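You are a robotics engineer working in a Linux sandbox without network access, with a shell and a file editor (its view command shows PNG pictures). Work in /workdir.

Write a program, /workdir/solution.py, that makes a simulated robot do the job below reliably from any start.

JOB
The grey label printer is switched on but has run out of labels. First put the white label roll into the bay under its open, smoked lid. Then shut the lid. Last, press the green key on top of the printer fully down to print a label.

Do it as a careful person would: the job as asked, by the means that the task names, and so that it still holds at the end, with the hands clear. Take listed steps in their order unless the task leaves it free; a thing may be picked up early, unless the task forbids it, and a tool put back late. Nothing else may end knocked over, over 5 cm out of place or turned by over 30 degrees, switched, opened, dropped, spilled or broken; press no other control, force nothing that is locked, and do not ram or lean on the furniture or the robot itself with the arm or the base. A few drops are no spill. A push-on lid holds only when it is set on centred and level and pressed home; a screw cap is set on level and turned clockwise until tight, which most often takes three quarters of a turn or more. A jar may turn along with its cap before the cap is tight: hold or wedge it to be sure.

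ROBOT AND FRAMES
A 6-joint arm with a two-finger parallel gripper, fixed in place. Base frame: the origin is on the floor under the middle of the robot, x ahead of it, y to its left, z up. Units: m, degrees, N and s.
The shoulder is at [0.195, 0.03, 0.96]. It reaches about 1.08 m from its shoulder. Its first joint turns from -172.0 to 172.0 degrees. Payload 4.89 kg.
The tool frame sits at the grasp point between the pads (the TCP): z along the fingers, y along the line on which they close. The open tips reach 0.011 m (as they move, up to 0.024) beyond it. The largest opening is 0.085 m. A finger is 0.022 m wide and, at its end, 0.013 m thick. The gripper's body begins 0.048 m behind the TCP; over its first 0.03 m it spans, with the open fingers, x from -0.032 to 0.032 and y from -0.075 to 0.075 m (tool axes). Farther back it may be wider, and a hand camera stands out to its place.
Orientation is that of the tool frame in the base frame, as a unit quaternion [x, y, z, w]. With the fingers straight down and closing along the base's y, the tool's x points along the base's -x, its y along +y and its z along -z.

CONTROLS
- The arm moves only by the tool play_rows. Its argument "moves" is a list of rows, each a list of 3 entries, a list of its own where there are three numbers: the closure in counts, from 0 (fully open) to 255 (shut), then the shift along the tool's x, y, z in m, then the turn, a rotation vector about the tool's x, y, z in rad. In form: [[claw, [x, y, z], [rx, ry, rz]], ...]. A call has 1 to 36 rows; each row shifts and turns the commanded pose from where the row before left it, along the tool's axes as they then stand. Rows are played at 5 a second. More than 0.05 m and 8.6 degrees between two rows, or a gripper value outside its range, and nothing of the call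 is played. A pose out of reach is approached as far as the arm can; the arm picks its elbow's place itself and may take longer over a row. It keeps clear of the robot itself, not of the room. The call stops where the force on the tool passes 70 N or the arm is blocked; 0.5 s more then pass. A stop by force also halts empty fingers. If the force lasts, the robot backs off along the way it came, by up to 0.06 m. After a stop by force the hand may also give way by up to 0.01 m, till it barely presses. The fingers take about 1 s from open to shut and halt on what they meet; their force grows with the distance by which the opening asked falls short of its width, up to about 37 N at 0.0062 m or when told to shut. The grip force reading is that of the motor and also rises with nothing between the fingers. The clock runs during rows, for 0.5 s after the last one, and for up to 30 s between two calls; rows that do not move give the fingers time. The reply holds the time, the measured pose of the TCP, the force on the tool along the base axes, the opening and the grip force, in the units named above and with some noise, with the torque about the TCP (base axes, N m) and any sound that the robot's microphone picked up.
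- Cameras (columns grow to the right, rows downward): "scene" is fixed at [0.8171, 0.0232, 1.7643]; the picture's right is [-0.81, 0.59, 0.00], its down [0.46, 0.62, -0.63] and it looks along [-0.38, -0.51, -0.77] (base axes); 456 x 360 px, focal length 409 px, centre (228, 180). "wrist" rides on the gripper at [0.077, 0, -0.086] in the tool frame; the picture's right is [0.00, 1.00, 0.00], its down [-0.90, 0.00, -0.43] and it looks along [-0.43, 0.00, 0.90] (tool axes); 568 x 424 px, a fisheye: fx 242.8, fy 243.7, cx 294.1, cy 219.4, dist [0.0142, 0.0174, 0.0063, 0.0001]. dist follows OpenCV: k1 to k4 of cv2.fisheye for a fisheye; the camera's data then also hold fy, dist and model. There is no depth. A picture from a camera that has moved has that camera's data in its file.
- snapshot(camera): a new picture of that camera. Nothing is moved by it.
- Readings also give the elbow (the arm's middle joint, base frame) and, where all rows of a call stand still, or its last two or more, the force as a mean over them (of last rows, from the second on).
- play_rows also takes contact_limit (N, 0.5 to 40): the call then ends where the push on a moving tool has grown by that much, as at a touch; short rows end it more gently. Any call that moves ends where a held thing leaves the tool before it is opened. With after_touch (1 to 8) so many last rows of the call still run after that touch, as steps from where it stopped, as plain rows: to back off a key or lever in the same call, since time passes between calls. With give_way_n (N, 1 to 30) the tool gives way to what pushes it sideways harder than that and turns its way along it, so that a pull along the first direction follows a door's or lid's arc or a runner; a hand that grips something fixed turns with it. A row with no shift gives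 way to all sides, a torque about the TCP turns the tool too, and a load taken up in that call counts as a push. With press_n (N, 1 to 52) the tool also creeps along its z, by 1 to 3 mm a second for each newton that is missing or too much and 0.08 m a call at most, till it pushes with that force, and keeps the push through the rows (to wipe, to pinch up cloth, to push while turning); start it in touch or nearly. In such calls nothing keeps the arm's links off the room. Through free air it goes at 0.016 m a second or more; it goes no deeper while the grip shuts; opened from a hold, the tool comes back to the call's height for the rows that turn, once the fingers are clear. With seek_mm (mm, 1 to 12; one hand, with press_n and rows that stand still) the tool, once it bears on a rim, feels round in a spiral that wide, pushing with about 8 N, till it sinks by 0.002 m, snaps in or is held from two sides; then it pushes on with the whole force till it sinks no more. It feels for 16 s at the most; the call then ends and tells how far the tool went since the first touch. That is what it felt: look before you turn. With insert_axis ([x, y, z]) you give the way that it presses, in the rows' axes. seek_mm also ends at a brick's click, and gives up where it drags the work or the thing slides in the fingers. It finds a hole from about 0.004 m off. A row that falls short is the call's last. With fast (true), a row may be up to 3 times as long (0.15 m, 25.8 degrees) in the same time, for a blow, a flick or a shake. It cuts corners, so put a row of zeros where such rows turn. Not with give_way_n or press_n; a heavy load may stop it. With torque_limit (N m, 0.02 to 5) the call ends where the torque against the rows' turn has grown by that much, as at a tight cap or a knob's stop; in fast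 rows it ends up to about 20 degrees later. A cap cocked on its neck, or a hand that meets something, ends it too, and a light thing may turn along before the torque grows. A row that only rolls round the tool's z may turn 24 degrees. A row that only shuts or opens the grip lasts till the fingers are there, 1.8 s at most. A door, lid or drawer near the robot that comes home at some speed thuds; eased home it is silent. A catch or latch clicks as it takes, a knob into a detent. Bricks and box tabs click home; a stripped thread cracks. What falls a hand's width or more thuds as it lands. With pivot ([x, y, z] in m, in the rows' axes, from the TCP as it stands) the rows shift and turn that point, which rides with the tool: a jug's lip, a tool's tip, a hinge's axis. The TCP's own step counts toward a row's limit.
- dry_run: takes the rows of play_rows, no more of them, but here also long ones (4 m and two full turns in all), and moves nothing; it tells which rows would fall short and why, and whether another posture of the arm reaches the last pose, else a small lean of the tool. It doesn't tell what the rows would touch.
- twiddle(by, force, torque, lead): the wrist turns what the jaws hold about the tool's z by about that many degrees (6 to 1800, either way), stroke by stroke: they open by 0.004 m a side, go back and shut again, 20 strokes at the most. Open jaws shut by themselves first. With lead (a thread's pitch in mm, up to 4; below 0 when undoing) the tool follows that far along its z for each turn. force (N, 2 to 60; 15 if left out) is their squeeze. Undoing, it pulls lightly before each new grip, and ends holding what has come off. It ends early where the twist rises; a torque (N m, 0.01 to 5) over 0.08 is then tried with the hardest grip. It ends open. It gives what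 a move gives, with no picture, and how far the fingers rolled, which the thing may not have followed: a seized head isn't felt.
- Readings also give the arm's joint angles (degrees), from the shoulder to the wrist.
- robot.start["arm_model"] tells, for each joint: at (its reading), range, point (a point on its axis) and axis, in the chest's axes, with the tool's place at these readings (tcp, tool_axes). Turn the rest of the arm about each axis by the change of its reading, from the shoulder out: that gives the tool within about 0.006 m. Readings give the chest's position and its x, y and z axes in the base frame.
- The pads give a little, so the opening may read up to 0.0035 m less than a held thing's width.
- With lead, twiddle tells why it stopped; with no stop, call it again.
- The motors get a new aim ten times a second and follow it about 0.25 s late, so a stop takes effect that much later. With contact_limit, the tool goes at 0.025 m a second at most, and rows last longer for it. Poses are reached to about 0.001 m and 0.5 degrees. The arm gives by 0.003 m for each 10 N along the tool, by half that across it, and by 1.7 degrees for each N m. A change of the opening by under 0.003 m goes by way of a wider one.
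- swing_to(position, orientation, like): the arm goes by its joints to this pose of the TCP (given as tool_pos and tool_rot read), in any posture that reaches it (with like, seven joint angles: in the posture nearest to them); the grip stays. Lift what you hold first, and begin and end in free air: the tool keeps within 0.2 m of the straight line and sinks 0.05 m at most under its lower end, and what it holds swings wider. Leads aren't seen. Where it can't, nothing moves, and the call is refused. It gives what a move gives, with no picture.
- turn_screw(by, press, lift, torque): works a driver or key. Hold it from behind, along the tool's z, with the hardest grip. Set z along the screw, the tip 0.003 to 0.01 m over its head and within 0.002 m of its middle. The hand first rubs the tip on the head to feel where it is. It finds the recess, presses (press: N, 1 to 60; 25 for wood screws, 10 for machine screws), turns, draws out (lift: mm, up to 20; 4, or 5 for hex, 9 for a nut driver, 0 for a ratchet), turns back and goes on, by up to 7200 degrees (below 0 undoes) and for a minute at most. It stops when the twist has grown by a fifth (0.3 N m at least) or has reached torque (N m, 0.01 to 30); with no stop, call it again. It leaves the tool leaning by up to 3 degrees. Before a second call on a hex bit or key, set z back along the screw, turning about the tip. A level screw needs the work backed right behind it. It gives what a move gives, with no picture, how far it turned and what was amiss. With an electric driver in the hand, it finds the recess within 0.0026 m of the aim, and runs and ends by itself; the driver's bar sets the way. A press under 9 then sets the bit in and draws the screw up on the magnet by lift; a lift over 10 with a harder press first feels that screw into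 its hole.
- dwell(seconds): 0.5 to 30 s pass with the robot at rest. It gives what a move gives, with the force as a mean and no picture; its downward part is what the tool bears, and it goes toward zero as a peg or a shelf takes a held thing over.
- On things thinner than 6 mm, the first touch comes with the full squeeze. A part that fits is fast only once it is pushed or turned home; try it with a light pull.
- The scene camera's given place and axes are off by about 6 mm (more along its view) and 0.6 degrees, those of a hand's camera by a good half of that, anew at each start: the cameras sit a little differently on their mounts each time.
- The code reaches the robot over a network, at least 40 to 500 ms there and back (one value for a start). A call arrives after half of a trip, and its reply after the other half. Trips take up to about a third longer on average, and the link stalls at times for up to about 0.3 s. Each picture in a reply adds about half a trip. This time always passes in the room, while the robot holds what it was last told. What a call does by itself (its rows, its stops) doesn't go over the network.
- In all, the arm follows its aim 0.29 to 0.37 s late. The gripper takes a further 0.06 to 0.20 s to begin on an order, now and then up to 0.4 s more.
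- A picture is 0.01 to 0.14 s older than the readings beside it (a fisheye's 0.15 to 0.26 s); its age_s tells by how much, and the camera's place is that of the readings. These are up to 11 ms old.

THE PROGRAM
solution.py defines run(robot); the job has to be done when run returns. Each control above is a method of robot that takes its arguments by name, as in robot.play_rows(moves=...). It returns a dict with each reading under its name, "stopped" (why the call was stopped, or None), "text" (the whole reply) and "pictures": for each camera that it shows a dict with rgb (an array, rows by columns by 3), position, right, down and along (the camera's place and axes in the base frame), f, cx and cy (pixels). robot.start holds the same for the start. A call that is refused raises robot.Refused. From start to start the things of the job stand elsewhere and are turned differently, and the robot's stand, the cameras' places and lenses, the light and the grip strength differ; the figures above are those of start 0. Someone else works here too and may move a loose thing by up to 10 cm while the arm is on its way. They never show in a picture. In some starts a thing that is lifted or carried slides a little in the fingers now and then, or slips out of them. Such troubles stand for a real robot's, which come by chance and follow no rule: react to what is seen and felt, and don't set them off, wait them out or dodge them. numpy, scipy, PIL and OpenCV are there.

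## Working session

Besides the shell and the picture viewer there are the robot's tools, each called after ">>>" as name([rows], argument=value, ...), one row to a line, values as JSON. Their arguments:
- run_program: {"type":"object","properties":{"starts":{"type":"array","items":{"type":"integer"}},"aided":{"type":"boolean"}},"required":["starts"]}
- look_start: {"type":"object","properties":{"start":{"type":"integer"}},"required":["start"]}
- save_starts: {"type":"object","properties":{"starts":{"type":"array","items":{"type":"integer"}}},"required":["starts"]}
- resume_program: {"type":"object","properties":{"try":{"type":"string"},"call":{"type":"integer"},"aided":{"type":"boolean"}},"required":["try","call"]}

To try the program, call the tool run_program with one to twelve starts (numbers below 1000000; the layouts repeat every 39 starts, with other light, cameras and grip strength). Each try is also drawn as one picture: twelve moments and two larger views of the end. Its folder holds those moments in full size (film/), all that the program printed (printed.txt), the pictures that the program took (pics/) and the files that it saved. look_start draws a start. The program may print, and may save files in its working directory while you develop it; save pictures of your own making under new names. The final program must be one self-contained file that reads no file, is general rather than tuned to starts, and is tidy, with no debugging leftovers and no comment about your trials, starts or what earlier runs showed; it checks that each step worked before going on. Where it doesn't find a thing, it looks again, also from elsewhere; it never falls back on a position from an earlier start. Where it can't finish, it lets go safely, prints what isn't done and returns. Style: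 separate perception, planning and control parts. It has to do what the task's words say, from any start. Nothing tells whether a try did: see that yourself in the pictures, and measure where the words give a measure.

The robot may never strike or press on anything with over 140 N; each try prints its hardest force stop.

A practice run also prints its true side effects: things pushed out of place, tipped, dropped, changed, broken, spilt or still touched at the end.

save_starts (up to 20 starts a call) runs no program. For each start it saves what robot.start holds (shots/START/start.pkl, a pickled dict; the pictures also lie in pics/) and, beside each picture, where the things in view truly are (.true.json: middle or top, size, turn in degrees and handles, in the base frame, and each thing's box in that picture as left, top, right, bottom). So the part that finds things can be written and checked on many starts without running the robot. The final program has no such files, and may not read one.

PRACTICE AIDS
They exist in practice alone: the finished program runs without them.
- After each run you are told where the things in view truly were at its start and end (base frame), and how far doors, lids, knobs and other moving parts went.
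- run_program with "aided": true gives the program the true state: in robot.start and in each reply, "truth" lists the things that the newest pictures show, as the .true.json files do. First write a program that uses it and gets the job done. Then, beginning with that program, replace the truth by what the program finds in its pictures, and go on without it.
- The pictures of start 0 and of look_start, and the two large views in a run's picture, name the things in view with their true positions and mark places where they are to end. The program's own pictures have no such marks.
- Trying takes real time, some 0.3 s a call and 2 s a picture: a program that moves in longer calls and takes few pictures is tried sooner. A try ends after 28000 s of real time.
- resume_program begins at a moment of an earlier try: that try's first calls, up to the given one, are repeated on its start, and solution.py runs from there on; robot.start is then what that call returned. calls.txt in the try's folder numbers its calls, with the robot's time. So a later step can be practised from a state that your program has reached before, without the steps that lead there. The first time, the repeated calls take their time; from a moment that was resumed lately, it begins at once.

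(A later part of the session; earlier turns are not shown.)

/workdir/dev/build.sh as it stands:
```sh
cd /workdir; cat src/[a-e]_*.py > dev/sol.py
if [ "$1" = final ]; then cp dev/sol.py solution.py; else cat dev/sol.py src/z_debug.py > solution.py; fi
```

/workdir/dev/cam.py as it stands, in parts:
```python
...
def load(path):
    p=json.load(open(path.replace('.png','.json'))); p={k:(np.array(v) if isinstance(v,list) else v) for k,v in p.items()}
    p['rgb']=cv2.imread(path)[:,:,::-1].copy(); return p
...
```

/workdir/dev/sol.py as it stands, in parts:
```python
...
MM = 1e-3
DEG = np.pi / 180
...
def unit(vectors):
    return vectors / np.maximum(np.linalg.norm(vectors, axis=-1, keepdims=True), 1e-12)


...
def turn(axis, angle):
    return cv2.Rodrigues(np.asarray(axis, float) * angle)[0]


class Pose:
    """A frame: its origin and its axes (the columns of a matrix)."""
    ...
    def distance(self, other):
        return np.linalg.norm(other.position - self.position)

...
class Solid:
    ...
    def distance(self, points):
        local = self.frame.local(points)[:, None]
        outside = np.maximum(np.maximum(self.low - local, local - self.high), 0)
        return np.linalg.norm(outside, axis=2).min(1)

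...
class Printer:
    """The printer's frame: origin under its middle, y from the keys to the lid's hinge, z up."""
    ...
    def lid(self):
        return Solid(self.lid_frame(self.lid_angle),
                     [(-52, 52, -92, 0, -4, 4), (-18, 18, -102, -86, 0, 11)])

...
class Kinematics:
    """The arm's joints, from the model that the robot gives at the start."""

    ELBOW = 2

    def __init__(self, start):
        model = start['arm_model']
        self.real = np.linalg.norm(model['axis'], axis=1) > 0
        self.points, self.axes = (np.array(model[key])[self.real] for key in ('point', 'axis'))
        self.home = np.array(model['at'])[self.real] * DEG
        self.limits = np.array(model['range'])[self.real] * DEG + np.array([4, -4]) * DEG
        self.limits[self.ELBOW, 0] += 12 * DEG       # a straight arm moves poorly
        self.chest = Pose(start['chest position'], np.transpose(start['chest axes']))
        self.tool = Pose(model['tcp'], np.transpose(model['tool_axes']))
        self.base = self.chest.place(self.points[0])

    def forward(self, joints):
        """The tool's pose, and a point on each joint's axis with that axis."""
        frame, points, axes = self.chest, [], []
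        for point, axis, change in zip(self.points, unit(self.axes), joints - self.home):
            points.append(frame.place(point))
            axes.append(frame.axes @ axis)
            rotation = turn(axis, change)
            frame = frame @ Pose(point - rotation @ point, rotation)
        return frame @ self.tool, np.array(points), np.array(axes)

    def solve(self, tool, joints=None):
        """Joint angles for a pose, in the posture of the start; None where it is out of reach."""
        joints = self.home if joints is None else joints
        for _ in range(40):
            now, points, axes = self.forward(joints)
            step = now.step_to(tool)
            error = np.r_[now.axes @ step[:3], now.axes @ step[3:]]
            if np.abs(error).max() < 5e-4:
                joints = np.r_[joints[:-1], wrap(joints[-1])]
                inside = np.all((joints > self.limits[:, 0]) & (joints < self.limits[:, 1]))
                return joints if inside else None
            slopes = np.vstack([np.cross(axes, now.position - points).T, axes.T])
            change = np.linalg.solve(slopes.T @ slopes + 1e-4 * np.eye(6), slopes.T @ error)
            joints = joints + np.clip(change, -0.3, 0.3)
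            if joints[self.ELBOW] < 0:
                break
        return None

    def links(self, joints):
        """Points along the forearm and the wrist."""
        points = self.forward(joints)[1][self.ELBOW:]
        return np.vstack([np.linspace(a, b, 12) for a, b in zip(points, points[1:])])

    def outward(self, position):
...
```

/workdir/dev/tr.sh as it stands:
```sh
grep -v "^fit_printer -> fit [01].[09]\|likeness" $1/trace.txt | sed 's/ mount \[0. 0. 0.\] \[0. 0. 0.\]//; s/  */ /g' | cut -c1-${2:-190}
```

View /workdir/runs/028_start73/film.png

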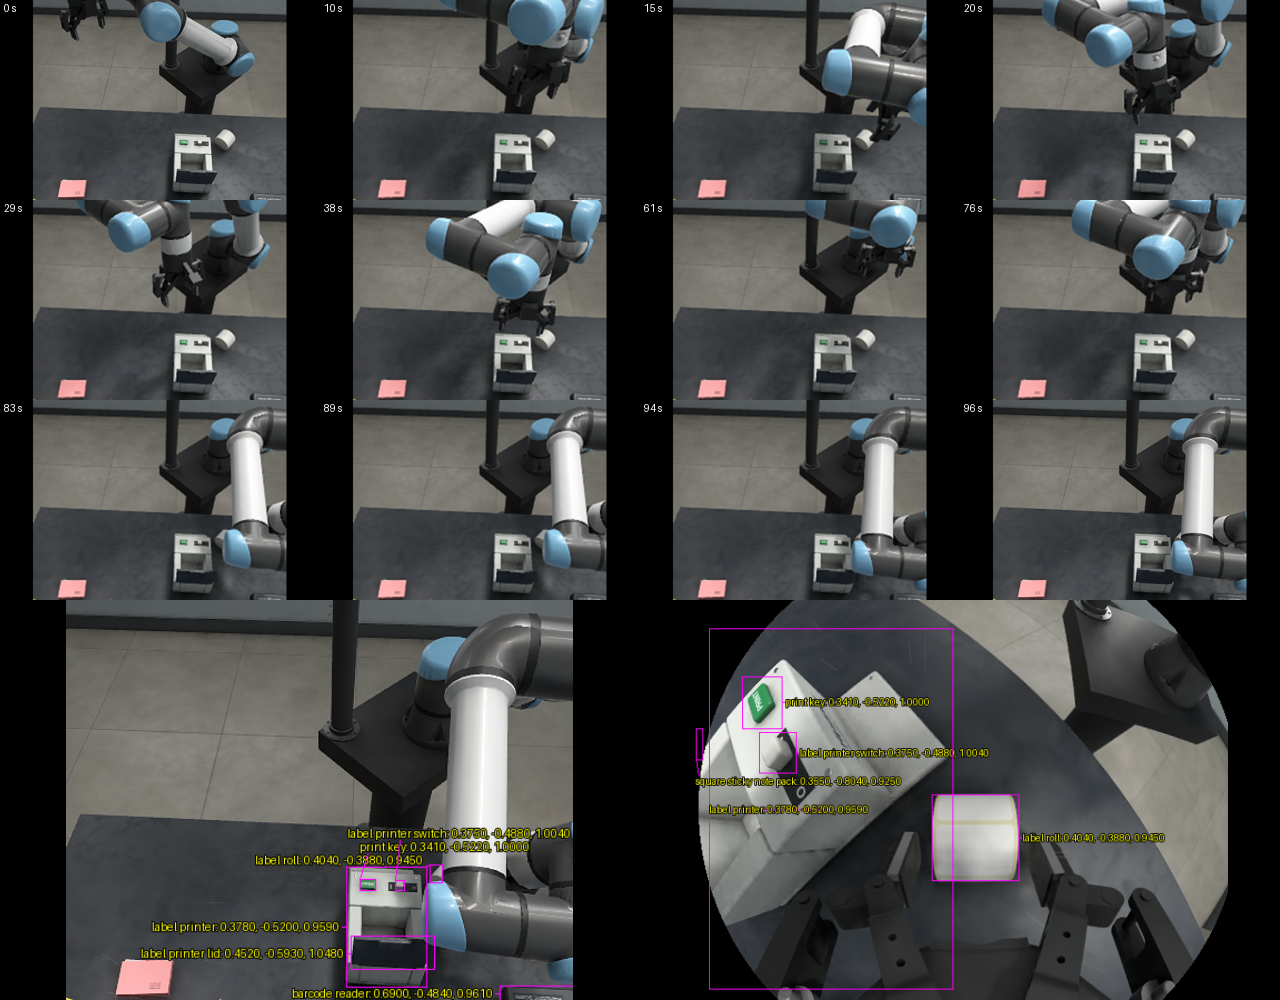

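>>> save_starts(starts=[200,201,202,203,204,205,206,207,208,209,210,211,212,213,214,215,216,217,218,219])

```text
shots/200: start.pkl, pics/000_scene.true.json, pics/000_wrist.true.json
shots/201: start.pkl, pics/000_scene.true.json, pics/000_wrist.true.json
shots/202: start.pkl, pics/000_scene.true.json, pics/000_wrist.true.json
shots/203: start.pkl, pics/000_scene.true.json, pics/000_wrist.true.json
shots/204: start.pkl, pics/000_scene.true.json, pics/000_wrist.true.json
shots/205: start.pkl, pics/000_scene.true.json, pics/000_wrist.true.json
shots/206: start.pkl, pics/000_scene.true.json, pics/000_wrist.true.json
shots/207: start.pkl, pics/000_scene.true.json, pics/000_wrist.true.json
shots/208: start.pkl, pics/000_scene.true.json, pics/000_wrist.true.json
shots/209: start.pkl, pics/000_scene.true.json, pics/000_wrist.true.json
shots/210: start.pkl, pics/000_scene.true.json, pics/000_wrist.true.json
shots/211: start.pkl, pics/000_scene.true.json, pics/000_wrist.true.json
shots/212: start.pkl, pics/000_scene.true.json, pics/000_wrist.true.json
shots/213: start.pkl, pics/000_scene.true.json, pics/000_wrist.true.json
shots/214: start.pkl, pics/000_scene.true.json, pics/000_wrist.true.json
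shots/215: start.pkl, pics/000_scene.true.json, pics/000_wrist.true.json
shots/216: start.pkl, pics/000_scene.true.json, pics/000_wrist.true.json
shots/217: start.pkl, pics/000_scene.true.json, pics/000_wrist.true.json
shots/218: start.pkl, pics/000_scene.true.json, pics/000_wrist.true.json
shots/219: start.pkl, pics/000_scene.true.json, pics/000_wrist.true.json
```

>>> save_starts(starts=[220,221,222,223,224,225,226,227,228,229,230,231,232,233,234,235,236,237,238,239])

```text
shots/220: start.pkl, pics/000_scene.true.json, pics/000_wrist.true.json
shots/221: start.pkl, pics/000_scene.true.json, pics/000_wrist.true.json
shots/222: start.pkl, pics/000_scene.true.json, pics/000_wrist.true.json
shots/223: start.pkl, pics/000_scene.true.json, pics/000_wrist.true.json
shots/224: start.pkl, pics/000_scene.true.json, pics/000_wrist.true.json
shots/225: start.pkl, pics/000_scene.true.json, pics/000_wrist.true.json
shots/226: start.pkl, pics/000_scene.true.json, pics/000_wrist.true.json
shots/227: start.pkl, pics/000_scene.true.json, pics/000_wrist.true.json
shots/228: start.pkl, pics/000_scene.true.json, pics/000_wrist.true.json
shots/229: start.pkl, pics/000_scene.true.json, pics/000_wrist.true.json
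shots/230: start.pkl, pics/000_scene.true.json, pics/000_wrist.true.json
shots/231: start.pkl, pics/000_scene.true.json, pics/000_wrist.true.json
shots/232: start.pkl, pics/000_scene.true.json, pics/000_wrist.true.json
shots/233: start.pkl, pics/000_scene.true.json, pics/000_wrist.true.json
shots/234: start.pkl, pics/000_scene.true.json, pics/000_wrist.true.json
shots/235: start.pkl, pics/000_scene.true.json, pics/000_wrist.true.json
shots/236: start.pkl, pics/000_scene.true.json, pics/000_wrist.true.json
shots/237: start.pkl, pics/000_scene.true.json, pics/000_wrist.true.json
shots/238: start.pkl, pics/000_scene.true.json, pics/000_wrist.true.json
shots/239: start.pkl, pics/000_scene.true.json, pics/000_wrist.true.json
```

>>> save_starts(starts=[240,241,242,243,244,245,246,247,248,249,250,251,252,253,254,255,256,257,258,259])

```text
shots/240: start.pkl, pics/000_scene.true.json, pics/000_wrist.true.json
shots/241: start.pkl, pics/000_scene.true.json, pics/000_wrist.true.json
shots/242: start.pkl, pics/000_scene.true.json, pics/000_wrist.true.json
shots/243: start.pkl, pics/000_scene.true.json, pics/000_wrist.true.json
shots/244: start.pkl, pics/000_scene.true.json, pics/000_wrist.true.json
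shots/245: start.pkl, pics/000_scene.true.json, pics/000_wrist.true.json
shots/246: start.pkl, pics/000_scene.true.json, pics/000_wrist.true.json
shots/247: start.pkl, pics/000_scene.true.json, pics/000_wrist.true.json
shots/248: start.pkl, pics/000_scene.true.json, pics/000_wrist.true.json
shots/249: start.pkl, pics/000_scene.true.json, pics/000_wrist.true.json
shots/250: start.pkl, pics/000_scene.true.json, pics/000_wrist.true.json
shots/251: start.pkl, pics/000_scene.true.json, pics/000_wrist.true.json
shots/252: start.pkl, pics/000_scene.true.json, pics/000_wrist.true.json
shots/253: start.pkl, pics/000_scene.true.json, pics/000_wrist.true.json
shots/254: start.pkl, pics/000_scene.true.json, pics/000_wrist.true.json
shots/255: start.pkl, pics/000_scene.true.json, pics/000_wrist.true.json
shots/256: start.pkl, pics/000_scene.true.json, pics/000_wrist.true.json
shots/257: start.pkl, pics/000_scene.true.json, pics/000_wrist.true.json
shots/258: start.pkl, pics/000_scene.true.json, pics/000_wrist.true.json
shots/259: start.pkl, pics/000_scene.true.json, pics/000_wrist.true.json
```

>>> save_starts(starts=[260,261,262,263,264,265,266,267,268,269,270,271,272,273,274,275,276,277,278,279])

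```text
shots/260: start.pkl, pics/000_scene.true.json, pics/000_wrist.true.json
shots/261: start.pkl, pics/000_scene.true.json, pics/000_wrist.true.json
shots/262: start.pkl, pics/000_scene.true.json, pics/000_wrist.true.json
shots/263: start.pkl, pics/000_scene.true.json, pics/000_wrist.true.json
shots/264: start.pkl, pics/000_scene.true.json, pics/000_wrist.true.json
shots/265: start.pkl, pics/000_scene.true.json, pics/000_wrist.true.json
shots/266: start.pkl, pics/000_scene.true.json, pics/000_wrist.true.json
shots/267: start.pkl, pics/000_scene.true.json, pics/000_wrist.true.json
shots/268: start.pkl, pics/000_scene.true.json, pics/000_wrist.true.json
shots/269: start.pkl, pics/000_scene.true.json, pics/000_wrist.true.json
shots/270: start.pkl, pics/000_scene.true.json, pics/000_wrist.true.json
shots/271: start.pkl, pics/000_scene.true.json, pics/000_wrist.true.json
shots/272: start.pkl, pics/000_scene.true.json, pics/000_wrist.true.json
shots/273: start.pkl, pics/000_scene.true.json, pics/000_wrist.true.json
shots/274: start.pkl, pics/000_scene.true.json, pics/000_wrist.true.json
shots/275: start.pkl, pics/000_scene.true.json, pics/000_wrist.true.json
shots/276: start.pkl, pics/000_scene.true.json, pics/000_wrist.true.json
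shots/277: start.pkl, pics/000_scene.true.json, pics/000_wrist.true.json
shots/278: start.pkl, pics/000_scene.true.json, pics/000_wrist.true.json
shots/279: start.pkl, pics/000_scene.true.json, pics/000_wrist.true.json
```

>>> save_starts(starts=[280,281,282,283,284,285,286,287,288,289,290,291,292,293,294,295,296,297,298,299])

```text
shots/280: start.pkl, pics/000_scene.true.json, pics/000_wrist.true.json
shots/281: start.pkl, pics/000_scene.true.json, pics/000_wrist.true.json
shots/282: start.pkl, pics/000_scene.true.json, pics/000_wrist.true.json
shots/283: start.pkl, pics/000_scene.true.json, pics/000_wrist.true.json
shots/284: start.pkl, pics/000_scene.true.json, pics/000_wrist.true.json
shots/285: start.pkl, pics/000_scene.true.json, pics/000_wrist.true.json
shots/286: start.pkl, pics/000_scene.true.json, pics/000_wrist.true.json
shots/287: start.pkl, pics/000_scene.true.json, pics/000_wrist.true.json
shots/288: start.pkl, pics/000_scene.true.json, pics/000_wrist.true.json
shots/289: start.pkl, pics/000_scene.true.json, pics/000_wrist.true.json
shots/290: start.pkl, pics/000_scene.true.json, pics/000_wrist.true.json
shots/291: start.pkl, pics/000_scene.true.json, pics/000_wrist.true.json
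shots/292: start.pkl, pics/000_scene.true.json, pics/000_wrist.true.json
shots/293: start.pkl, pics/000_scene.true.json, pics/000_wrist.true.json
shots/294: start.pkl, pics/000_scene.true.json, pics/000_wrist.true.json
shots/295: start.pkl, pics/000_scene.true.json, pics/000_wrist.true.json
shots/296: start.pkl, pics/000_scene.true.json, pics/000_wrist.true.json
shots/297: start.pkl, pics/000_scene.true.json, pics/000_wrist.true.json
shots/298: start.pkl, pics/000_scene.true.json, pics/000_wrist.true.json
shots/299: start.pkl, pics/000_scene.true.json, pics/000_wrist.true.json
```

>>> save_starts(starts=[300,301,302,303,304,305,306,307,308,309,310,311,312,313,314,315,316,317,318,319])

```text
shots/300: start.pkl, pics/000_scene.true.json, pics/000_wrist.true.json
shots/301: start.pkl, pics/000_scene.true.json, pics/000_wrist.true.json
shots/302: start.pkl, pics/000_scene.true.json, pics/000_wrist.true.json
shots/303: start.pkl, pics/000_scene.true.json, pics/000_wrist.true.json
shots/304: start.pkl, pics/000_scene.true.json, pics/000_wrist.true.json
shots/305: start.pkl, pics/000_scene.true.json, pics/000_wrist.true.json
shots/306: start.pkl, pics/000_scene.true.json, pics/000_wrist.true.json
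shots/307: start.pkl, pics/000_scene.true.json, pics/000_wrist.true.json
shots/308: start.pkl, pics/000_scene.true.json, pics/000_wrist.true.json
shots/309: start.pkl, pics/000_scene.true.json, pics/000_wrist.true.json
shots/310: start.pkl, pics/000_scene.true.json, pics/000_wrist.true.json
shots/311: start.pkl, pics/000_scene.true.json, pics/000_wrist.true.json
shots/312: start.pkl, pics/000_scene.true.json, pics/000_wrist.true.json
shots/313: start.pkl, pics/000_scene.true.json, pics/000_wrist.true.json
shots/314: start.pkl, pics/000_scene.true.json, pics/000_wrist.true.json
shots/315: start.pkl, pics/000_scene.true.json, pics/000_wrist.true.json
shots/316: start.pkl, pics/000_scene.true.json, pics/000_wrist.true.json
shots/317: start.pkl, pics/000_scene.true.json, pics/000_wrist.true.json
shots/318: start.pkl, pics/000_scene.true.json, pics/000_wrist.true.json
shots/319: start.pkl, pics/000_scene.true.json, pics/000_wrist.true.json
```

```bash
cd /workdir; python3 - <<'E'
import pickle,numpy as np,glob
np.set_printoptions(precision=1,suppress=True,linewidth=200)
J=[]
for k in range(200,320):
    s=pickle.load(open(f'shots/{k}/start.pkl','rb')); j=s['joint angles']; J.append(j)
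    if abs(j[5]-90)>2 or j[3]<55 or abs(j[6]-j[0])>2 or s['tool_pos'][2]<1.2: print(k,k%39,np.array(s['tool_pos'])*1e3,j,s['tool_rot'])
J=np.array(J); print(J.min(0),J.max(0))
E
sh dev/tr.sh runs/027_start50 200 | grep -n "" | sed -n 22,75p
```

```text
[-114.3  -21.1    0.    64.4   56.8   90.  -114.3] [-19.4   9.6   0.   90.1  80.3  90.1 -19.4]
22:search_roll -> [[0.91, pose [ 549.1 -289.9 945.9] yaw 124.0], [0.53, pose [ 312.5 -790.7 946.1] yaw 137.4], [0.42, pose [ 467.1 -746.2 946.9] yaw 29.5]] (2.8s)
23:search_roll -> [[0.85, pose [ 549.2 -290.1 946. ] yaw 122.6], [0.46, pose [ 466.8 -747.5 947.4] yaw 24.5], [0.41, pose [ 688.5 -750.9 945.7] yaw 31.9]] (2.9s)
24:route [ -0.8 45.9 256. ] h0 l0 | [-188.2 -62.3 256. ] h0 l0
25: play n16 t50 at [-188.5 -62.6 255.9] h-0 l0 err [-0. 0.4 -0.1] F[ 0.1 -0.2 0. ] gap85.0 
26:track_roll -> pose [ 548.7 -289.9 945.8] yaw 122.8 (0.1s)
27:route [-270.6 -103.6 256. ] h0 l0
28: play n8 t54 at [-271.9 -102.9 256.1] h-0 l0 err [1.4 0.5 0.1] F[-0.1 0.2 -0.7] gap85.0 
29:route [-159. -178.7 256. ] h0 l0
30: play n9 t58 at [-159.6 -178.5 256.2] h-0 l0 err [0.5 0.3 0.2] F[-0.2 0. 0.2] gap85.0 
31:route [-96. -59.8 256. ] h0 l0
32: play n9 t62 at [-96.1 -60.1 256.2] h-0 l0 err [-0.2 0.3 0.2] F[-0.3 0.2 -0.7] gap85.0 
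33:confirm_roll -> pose [ 548.9 -289.7 945.8] yaw 123.3 (0.8s)
34:relief (8.3s)
35:== reach_for
36:route [-183.9 -92.1 256. ] h78 l0 | [-183.9 -92.1 123.7] h78 l0
37: play n22 t81 at [-183.2 -91.7 123.2] h78 l0 err [-0.2 -0.7 -0.5] F[-0.7 -0.6 -1. ] gap85.0 
38:grasp [-183.9 -92.1 53. ] h78 l0 xz0.0 gap63 w43 roll [-183.9 -92.1 26. ] (3.5s)
39: play n1 t82 at [-183.2 -91.7 123.3] h78 l0 err [-0.2 -0.7 -0.4] F[ 0. -0.4 -0.6] gap63.2 
40:track_roll -> pose [ 548.7 -290.1 946.1] yaw 123.6 (0.1s)
41:route [-183.4 -91.9 123.7] h79 l0
42: play n4 t89 at [-183.2 -91.7 123.3] h79 l0 err [-0. -0.3 -0.4] F[0.3 0.6 0.2] gap63.2 
43:grasp [-183.4 -91.9 53.2] h79 l0 xz0.0 gap63 w43 roll [-183.4 -91.9 26.2] (3.2s)
44: play n19 {'contact_limit': 3} t93 at [-183.9 -92.9 52.6] h79 l0 err [-0.3 1. -0.7] F[ 0.1 -0.3 0.4] gap63.2 
45: play n2 t95 at [-184. -92.9 52.7] h79 l0 err [-0.3 1.1 -0.6] F[-0.5 -0.5 -0.8] gap63.2 
46:track_roll -> pose [ 548.5 -290. 945.7] yaw 123.7 (0.1s)
47: play n1 t98 at [-184. -92.9 52.8] h79 l0 err [-0.3 1.1 -0.5] F[ 0.3 -0.3 0.5] gap42.9 
48: play n9 t101 at [-183.8 -91.9 122.9] h79 l0 err [ 0.3 0.2 -0.8] F[-0.5 0.5 -1.5] gap42.9 
49:== put_roll_into_bay
50:route [-183.4 -91.9 165. ] h79 l0 | [ -0. 47.3 165. ] h0 l0
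51: play n20 t104 at [-181.1 -89.6 164.8] h77 l0 err [ 31.4 224.9 -0.2] F[-0.1 -0.3 -0.2] gap0.0 stopped in row 8: the held thing left the tool; the commande 
52:!! put_roll_into_bay the roll slipped out of the fingers
53:!! load_roll the roll slipped out of the fingers
54:== get_clear
55: play n5 t106 at [-181.3 -90.8 193.7] h78 l0 err [-0.8 0.9 -0.4] F[-0.6 -1. -0.1] gap0.0 
56:== load_roll
57: play n1 t111 at [-181.4 -90.7 193.6] h78 l0 err [ 0.1 0. -0.1] F[-0.8 0.4 -0.3] gap85.2 
58:route [-181.3 -90.8 212. ] h78 l0 | [ -0.6 45.8 211.9] h0 l0
59: play n19 t116 at [ -1.3 46.2 212.6] h0 l0 err [0.8 0.1 0.6] F[-0.8 -0.1 0.1] gap85.2 
60:roll_in_bay -> False (1.3s)
61:== find_roll
62:route [ -0.9 46. 256. ] h-0 l0 | [-181.7 -53.2 256. ] h0 l0
63: play n16 t123 at [-181.7 -52.8 255.9] h0 l0 err [ 0.3 -0.3 -0.1] F[ 0.7 -0.3 -0.2] gap85.2 
64:track_roll -> pose [ 543. -285.8 945.8] yaw 123.4 (0.1s)
65:route [-264.7 -93.4 256. ] h0 l0
66: play n8 t126 at [-264.9 -93.7 256.5] h0 l0 err [-0.1 0.4 0.5] F[0.1 0.1 0.2] gap85.2 
67:route [-154.2 -170. 256. ] h0 l0
68: play n9 t130 at [-154.2 -169. 255.6] h0 l0 err [ 0.8 -0.8 -0.4] F[ 0. -0.3 0.6] gap85.2 
69:route [-89.5 -52.1 256. ] h-0 l0
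70: play n9 t134 at [-89.9 -50.6 256.1] h0 l0 err [ 1.3 -0.8 0.1] F[0.4 0. 0. ] gap85.2 
71: play n4 t136 at [-90.1 -52.8 255.8] h-0 l0 err [-0.1 0.9 -0.2] F[0.2 0. 0.3] gap85.2 
72:confirm_roll -> pose [ 542.8 -285.5 945.8] yaw 123.5 (0.6s)
73:relief (7.8s)
74:== reach_for
75:route [-182.8 -99.1 256. ] h79 l0 | [-182.8 -99.1 123.7] h79 l0
```

```bash
cd /workdir; sh dev/tr.sh runs/027_start50 200 | grep -n "" | sed -n 75,135p; ls runs/027_start50/pics | grep png | head -40 | tr '\n' ' '
```

```text
75:route [-182.8 -99.1 256. ] h79 l0 | [-182.8 -99.1 123.7] h79 l0
76: play n22 t154 at [-183.7 -97.9 123. ] h78 l0 err [ 1.5 -0.2 -0.7] F[0.6 0.6 0.5] gap85.2 
77: play n4 t156 at [-183. -99. 124.2] h78 l0 err [0.3 0.1 0.5] F[-0.7 -0.4 -0.4] gap85.2 thud 
78:grasp [-182.8 -99.1 53. ] h79 l0 xz0.0 gap63 w43 roll [-182.8 -99.1 26. ] (3.4s)
79: play n1 t157 at [-182.9 -100.1 123.8] h78 l0 err [-0.6 0.8 0.1] F[-0.6 -0.9 0.2] gap63.0 
80:search_roll -> [[0.31, pose [ 709.4 -423.9 945.9] yaw 140.2], [0.00, pose [ 448.5 -402.7 945.3] yaw 133.4]] (1.3s)
81:search_roll -> [[0.57, pose [ 452.9 -404.1 956.8] yaw 135.0], [0.20, pose [ 709.6 -426.1 956. ] yaw 128.3]] (1.4s)
82:search_roll -> [[0.61, pose [ 455.8 -396.9 986.2] yaw 135.4], [0.00, pose [ 542.1 -483.4 986.3] yaw 42.1]] (1.3s)
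83:search_roll -> [[0.44, pose [ 499.2 -427. 1024.6] yaw 135.2], [0.31, pose [ 451.1 -255.4 1024.1] yaw 45.1]] (1.4s)
84:track_roll -> None (5.5s)
85:!! reach_for the roll was not where it was expected
86:!! load_roll the roll was not where it was expected
87:== get_clear
88: play n9 t166 at [-183. -100.4 188.1] h78 l0 err [-0.7 1.1 -0.6] F[0. 0.3 0.4] gap63.0 
89:== load_roll
90: play n1 t171 at [-183. -100.5 188.1] h78 l0 err [-0.1 0. 0. ] F[0. 0.3 0.2] gap85.2 
91:route [-183. -100.4 212.1] h78 l0 | [ -0.6 45.8 211.9] h0 l0
92: play n19 t176 at [ -0.4 46.2 212.7] h0 l0 err [ 0.1 -0.5 0.7] F[-0.3 -0.4 0.2] gap85.2 
93:roll_in_bay -> False (1.3s)
94:== find_roll
95:route [ -0.1 45.6 256. ] h-0 l0 | [-183. -63.1 256. ] h0 l0
96: play n16 t183 at [-181.5 -62.6 256.9] h0 l0 err [-0.7 -1.5 0.9] F[-0.5 0.2 -0.5] gap85.2 
97: play n4 t185 at [-183.7 -63.5 256.9] h0 l0 err [0.2 0.7 0.9] F[-0.2 -0.5 0.9] gap85.2 
98:search_roll -> [[0.00, pose [ 449.1 -401.9 946.2] yaw 134.0], [0.00, pose [ 426.9 -434. 946. ] yaw 45.0]] (1.3s)
99:search_roll -> [[0.51, pose [ 420.5 -427.1 955.9] yaw 131.5], [0.49, pose [ 454.8 -402.3 956.2] yaw 133.7]] (1.3s)
100:search_roll -> [[0.50, pose [ 460.3 -390.7 986. ] yaw 133.7], [0.00, pose [ 481.4 -466.3 985.9] yaw 45.7]] (1.3s)
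101:search_roll -> [[0.44, pose [ 467.2 -376.7 1024.2] yaw 134.4], [0.00, pose [ 481.9 -434.1 1024.2] yaw 45.7]] (1.4s)
102:track_roll -> None (5.4s)
103:route [ -0.6 45.8 256. ] h0 l0 | [ -0.6 45.8 211.9] h0 l0
104: play n16 t195 at [ -1.9 45.4 212.4] h0 l0 err [0.6 1.2 0.4] F[ 0.2 -0.4 -0.7] gap85.2 
105:search_roll_on_printer -> [[0.65, pose [ 452.8 -481.1 1026.2] yaw 134.3], [0.55, pose [ 451.9 -482.1 1025.2] yaw 134.3], [0.39, pose [ 499.4 -469.5 1024.2] yaw 135.1]] (14.0s)
106:route [ -1. 45.7 256. ] h0 l0 | [ 18.7 16.7 298. ] h0 l0
107: play n12 t214 at [ 16.9 16.6 297.8] h0 l0 err [ 1.2 1.3 -0.3] F[ 0.3 0.2 -0.3] gap85.2 
108: play n4 t216 at [ 18.7 16.4 298.9] h0 l0 err [-0.2 0.1 0.8] F[ 0.1 -0.2 0.4] gap85.2 
109:search_roll -> [[0.33, pose [ 538.1 -670.5 946.4] yaw 74.4], [0.00, pose [ 451.4 -415.5 945.9] yaw 45.1]] (1.2s)
110:track_roll -> pose [ 447.9 -482.1 1027.5] yaw 133.7 (1.3s)
111:route [-72.8 5.1 298. ] h0 l0
112: play n8 t220 at [-71.8 5.3 298.3] h0 l0 err [-0.5 -0.8 0.2] F[0.1 0.7 0.2] gap85.2 
113:route [ 7.6 -102.8 298. ] h0 l0
114: play n9 t224 at [ 8.4 -101.7 298.8] h0 l0 err [ 0.3 -1.4 0.7] F[-0.1 0.2 0.2] gap85.2 
115: play n4 t226 at [ 7.2 -103.6 298.7] h0 l0 err [-0.2 0.8 0.6] F[-0.2 -0.3 -0.2] gap85.2 
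116:route [106.4 -11.6 298. ] h0 l0
117: play n9 t230 at [106.5 -13.3 297.2] h-0 l0 err [-1.3 1.2 -0.9] F[0.1 0.3 0.2] gap85.2 
118: play n4 t232 at [106.6 -11.5 298.4] h-0 l0 err [-0.1 -0.1 0.3] F[ 0.3 -1.3 0. ] gap85.2 
119:confirm_roll -> None (0.3s)
120:search_roll -> [[0.51, pose [ 393.9 -815.3 941.4] yaw 0.0 UP], [0.46, pose [ 672.4 -760.8 941.2] yaw 0.0 UP], [0.32, pose [ 329.1 -770.9 945.9] yaw 122.0]] (2.6s)
121:route [ 0.5 25.6 310.6] h-4 l0
122: play n8 t239 at [ -0.1 26.7 311.7] h-4 l0 err [ 1.2 -0.3 1. ] F[ 0.2 -0.2 -0.6] gap85.2 
123: play n4 t240 at [ -0. 25.4 310.7] h-4 l0 err [0.2 0.5 0. ] F[-0.7 -0.1 0.8] gap85.2 
124:search_roll -> [[0.64, pose [ 313. -789.8 946.2] yaw 133.3], [0.44, pose [ 379.1 -843.2 946. ] yaw 146.4], [0.38, pose [ 538.5 -670.8 946.2] yaw 73.3]] (3.0s)
125:route [312.9 86.4 263.2] h-0 l12
126: play n14 t248 at [313.3 85.4 264.2] h-0 l12 err [-0.9 0.5 1. ] F[-0.7 -0.2 0.2] gap85.2 
127:search_roll -> [[0.51, pose [ 299.9 -810.3 946.2] yaw 49.0], [0.35, pose [ 448.3 -760.5 947.7] yaw 128.2]] (1.3s)
128:search_roll -> [[0.50, pose [ 311.6 -791.4 955.8] yaw 51.9], [0.33, pose [ 440.1 -754.9 957. ] yaw 22.7]] (1.3s)
129:search_roll -> [[0.55, pose [ 366.4 -834.2 987.3] yaw 66.3], [0.45, pose [ 424.5 -751.1 987.3] yaw 115.8]] (1.2s)
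130:search_roll -> [[0.43, pose [ 399.3 -745.8 1022.9] yaw 23.4], [0.18, pose [ 436.6 -845.6 1019.9] yaw 0.0 UP]] (1.2s)
131:track_roll -> None (5.2s)
132:route [-258.3 40.5 310.6] h17 l0
133: play n20 t259 at [-258.8 39.5 309.5] h17 l0 err [-0.4 1. -1.2] F[ 0.6 0.9 -0.5] gap85.2 
134: play n4 t261 at [-257.5 41.1 310.7] h18 l0 err [-0.2 -1.1 0. ] F[-1.2 0.4 -0.2] gap85.2 
135:search_roll -> [[0.74, pose [ 952.6 -550.4 945.7] yaw 44.2], [0.70, pose [ 998.9 -497.6 945.8] yaw 43.6], [0.47, pose [ 387.4 -832.9 945.5] yaw 132.2]] (2.8s)
000_scene.png 000_wrist.png 004_wrist.png 008_wrist.png 012_wrist.png 016_wrist.png 020_wrist.png 023_wrist.png 027_wrist.png 031_wrist.png 035_wrist.png 038_wrist.png 044_wrist.png 051_wrist.png 064_wrist.png 068_wrist.png 071_wrist.png 075_wrist.png 079_wrist.png 086_wrist.png 094_wrist.png 098_wrist.png 102_wrist.png 107_wrist.png 110_wrist.png 115_wrist.png 119_wrist.png 120_scene.png 124_wrist.png 128_wrist.png 132_wrist.png 136_wrist.png 139_wrist.png 143_wrist.png 148_wrist.png 151_wrist.png 155_wrist.png 158_wrist.png 162_wrist.png 165_wrist.png 
```

```bash
cd /workdir; python3 - <<'E'
from PIL import Image
n=['044_wrist','068_wrist','079_wrist','086_wrist','094_wrist','120_scene']
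W=Image.new('RGB',(568*3,424*2))
for i,k in enumerate(n): W.paste(Image.open(f'runs/027_start50/pics/{k}.png'),(568*(i%3),424*(i//3)))
W.save('dev/t.png')
E
sed -n 44,68p runs/027_start50/calls.txt | tr '\n' ';'; ls runs/027_start50/film
```

```text
44 105.5 s play_rows;45 108.3 s dwell;46 110.7 s play_rows;47 111.2 s dry_run;48 116.0 s play_rows;49 116.4 s snapshot;50 118.6 s dry_run;51 122.8 s play_rows;52 123.1 s snapshot;53 123.8 s dry_run;54 126.4 s play_rows;55 126.8 s snapshot;56 127.6 s dry_run;57 130.3 s play_rows;58 130.7 s snapshot;59 131.3 s dry_run;60 134.1 s play_rows;61 135.9 s play_rows;62 136.3 s snapshot;63 148.7 s dry_run;64 154.0 s play_rows;65 155.8 s play_rows;66 157.4 s play_rows;67 157.7 s snapshot;68 166.2 s play_rows;00_0s.png
01_58s.png
02_123s.png
03_191s.png
04_315s.png
05_475s.png
06_663s.png
07_823s.png
08_992s.png
09_1081s.png
10_1230s.png
11_1402s.png
```

View /workdir/dev/t.png

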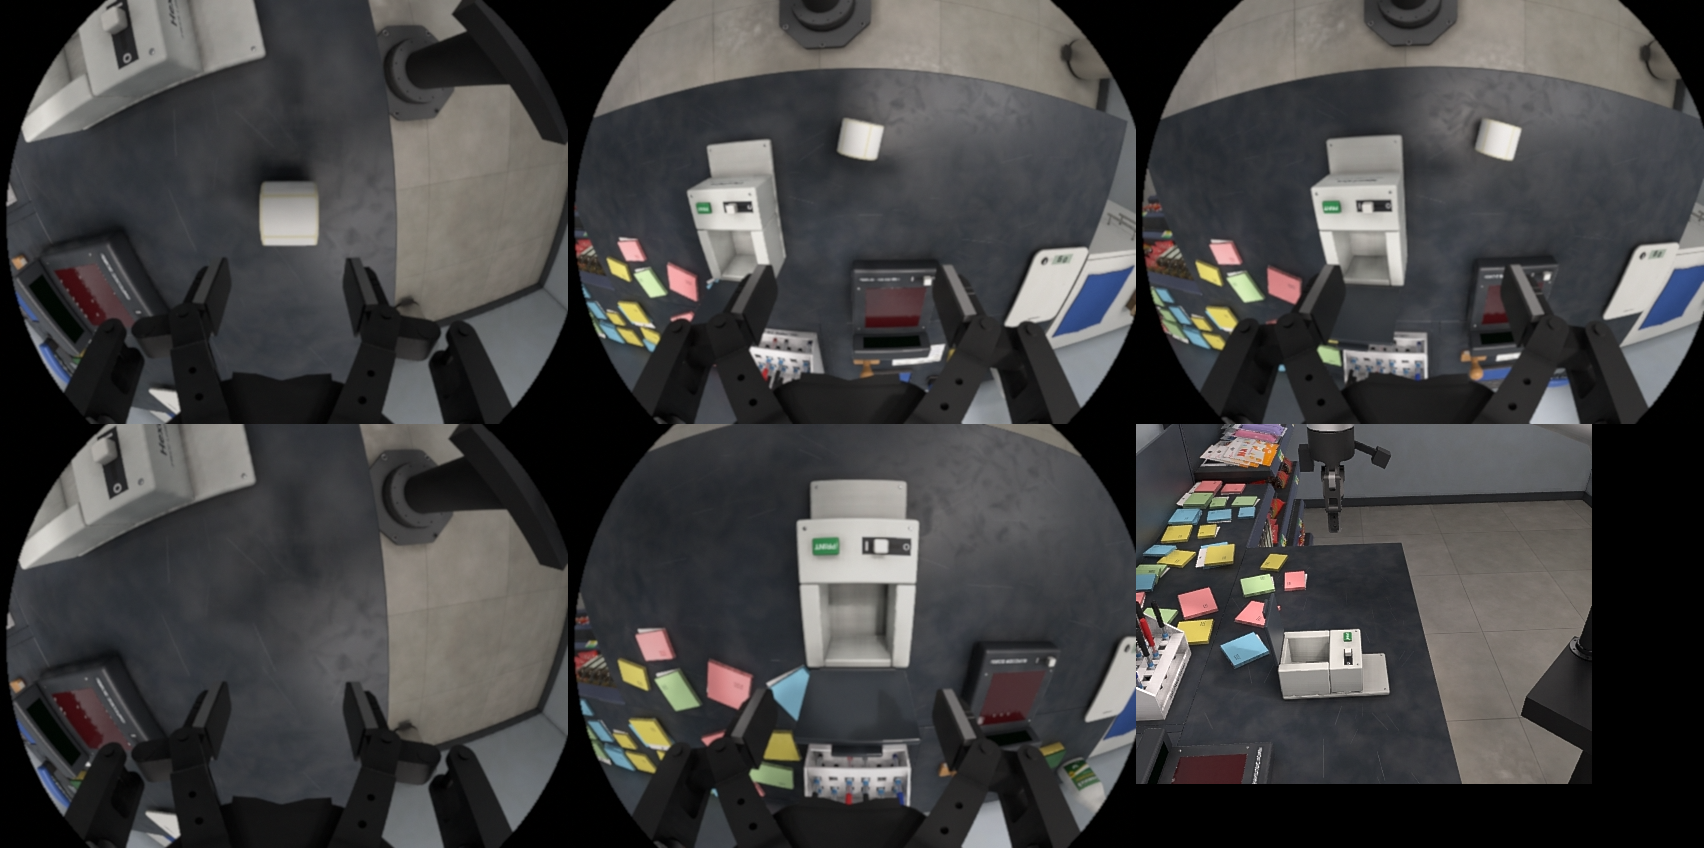

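```bash
cd /workdir; cat > solution.py <<'E'
def run(robot):
    s = robot.start
    print(s.get('t'), s.get('tool_pos'), s.get('heard'))
    for i in range(4):
        r = robot.snapshot(camera='wrist' if i % 2 == 0 else 'scene')
        print(r.get('t'), [t for t in r.get('truth', []) if 'roll' in str(t) and 'bay' not in str(t)], r.get('heard'))
E
```

```text
(no output)
```

>>> resume_program(try="027_start50", call=64, aided=true)

```text
start 50: the program ran to its end; ended at 153 s after 4 calls; force stops 0; side effects: none; picture: runs/036_start50/film.png
truly, at the start (base frame, m): label roll middle [0.549, -0.289, 0.945], turned -56.0 degrees; label printer lid middle [0.559, -0.559, 1.048], turned to 95.0 degrees (shut 0.0, open 105.0); print key middle [0.447, -0.486, 1.0], slid to -0.0 (shut 0.0, open 0.002)
truly, at the end (base frame, m): label roll middle [0.451, -0.29, 0.946], turned 107.0 degrees; roll bay top [0.52, -0.52, 0.932], turned -135.0 degrees; label printer lid middle [0.559, -0.559, 1.048], turned to 95.0 degrees (shut 0.0, open 105.0); print key middle [0.447, -0.486, 1.0], slid to -0.0 (shut 0.0, open 0.002); label printer switch middle [0.481, -0.452, 1.004], slid to 0.012 (shut 0.0, open 0.012); label printer middle [0.484, -0.484, 0.959], turned -135.0 degrees; barcode reader middle [0.796, -0.449, 0.961], turned -135.0 degrees; square sticky note pack middle [0.556, -0.685, 0.925], turned -102.0 degrees
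truly, parts that move: label printer lid turns from 0 (shut) to 105 (open) degrees: 95 at the start, 95 to 95 on the way, 95 at the end; print key slides from 0 (shut) to 2 (open) mm: -0 at the start, -0 to -0 on the way, -0 at the end; label printer switch slides from 0 (shut) to 12 (open) mm: 12 at the start, 12 to 12 on the way, 12 at the end
151.1 [0.5452, -0.2855, 1.0435] None
None [{'name': 'label roll', 'centre': [0.451, -0.29, 0.946], 'size': [0.043, 0.051, 0.051], 'yaw': 107.0, 'tilt': 16, 'foot_top_z': [0.915, 0.978]}] None
None [{'name': 'label roll', 'centre': [0.451, -0.29, 0.946], 'size': [0.043, 0.051, 0.051], 'yaw': 107.0, 'tilt': 16, 'foot_top_z': [0.915, 0.978]}] None
None [{'name': 'label roll', 'centre': [0.451, -0.29, 0.946], 'size': [0.043, 0.051, 0.051], 'yaw': 107.0, 'tilt': 16, 'foot_top_z': [0.915, 0.978]}] None
None [{'name': 'label roll', 'centre': [0.451, -0.29, 0.946], 'size': [0.043, 0.051, 0.051], 'yaw': 107.0, 'tilt': 16, 'foot_top_z': [0.915, 0.978]}] None
```

```bash
cd /workdir; python3 - <<'E'
p='src/c_planning.py'; s=open(p).read()
s=s.replace('''    """The arm's joints, from the model that the robot gives at the start."""

    ELBOW = 2
''','''    """The arm's joints, from the model that the robot gives of itself."""

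    ELBOW = 2
    POSTURE = np.array([0, -10, 75, 65, 90, 0]) * DEG      # elbow up, wrist unflipped, hand down
''')
s=s.replace('''        self.home = np.array(model['at'])[self.real] * DEG
''','''        self.reference = self.angles(model['at'])
        self.home = self.POSTURE + self.reference[0] * np.array([1, 0, 0, 0, 0, 1])
''')
s=s.replace('''    def forward(self, joints):
''','''    def angles(self, readings):
        return np.array(readings)[self.real] * DEG

    def readings(self, joints):
        readings = np.zeros(len(self.real))
        readings[self.real] = joints / DEG
        return readings.tolist()

    def forward(self, joints):
''')
s=s.replace("unit(self.axes), joints - self.home):","unit(self.axes), joints - self.reference):")
s=s.replace('''"""Joint angles for a pose, in the posture of the start; None where it is out of reach."""''','''"""Joint angles for a pose, in the working posture; None where it is out of reach."""''')
s=s.replace('''        """Points along the forearm and the wrist."""
        points = self.forward(joints)[1][self.ELBOW:]
        return np.vstack([np.linspace(a, b, 12) for a, b in zip(points, points[1:])])
''','''        """Points along the forearm and the wrist, and in the caps that overhang the joints."""
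        tool, points, _ = self.forward(joints)
        points = points[self.ELBOW:]
        caps = points - 30 * MM * unit(np.diff([*points, tool.position], axis=0))
        return np.vstack([caps, *(np.linspace(a, b, 12) for a, b in zip(points, points[1:]))])
''')
open(p,'w').write(s)
E
sh dev/build.sh; cat > dev/t30.py <<'E'
import sys,pickle; sys.path.insert(0,'/workdir/dev')
from sol import *
np.set_printoptions(precision=1,suppress=True,linewidth=200)
s=pickle.load(open('/workdir/shots/73/start.pkl','rb')); K=Kinematics(s)
P=Printer(Pose([.378,-.52,.92],turn(Z,-135*DEG)))
j=K.angles([-50.2, 47.7, 0.0, 57.7, 266.2, -116.1, 129.1]); print(K.forward(j)[0].position*1e3)
L=K.links(j); d=P.lid().distance(L)*1e3-50; print(d[:4],d[4:].min())
t,p,_=K.forward(K.home); print(K.home/DEG,t.position*1e3,t.axes)
print(K.solve(Pose(s['tool_pos'],Rotation.from_quat(s['tool_rot']).as_matrix()))/DEG)
for k in (0,5,21,29,36):
    s=pickle.load(open(f'/workdir/shots/{k}/start.pkl','rb')); K=Kinematics(s); print(K.solve(Pose(s['tool_pos'],Rotation.from_quat(s['tool_rot']).as_matrix()))/DEG-K.reference/DEG, K.forward(K.home)[0].position*1e3)
E
python3 dev/t30.py
```

```text
[ 418.1 -386.4  969.5]
[397.6  -0.9 130.4 132.1] 9.845908185206362
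[-115.7  -10.    75.    65.    90.  -115.7] [  15.  -401.5 1302.1] [[-1. -0.  0.]
 [-0.  1.  0.]
 [-0.  0. -1.]]
[-115.7    9.1   70.4   79.6   90.  -115.7]
[ 0.  0. -0. -0. -0.  0.] [ 274.6 -342.6 1302. ]
[-0.  -0.   0.1  0.1 -0.1 -0. ] [  47.7 -404.2 1302.2]
[-0.  0.  0.  0. -0. -0.] [ 462.6  -35.5 1302.3]
[-0. -0. -0. -0.  0. -0.] [ 463.9  -19.3 1302.1]
[ 0.  0.  0.  0. -0.  0.] [  23.6 -402.6 1302.2]
```

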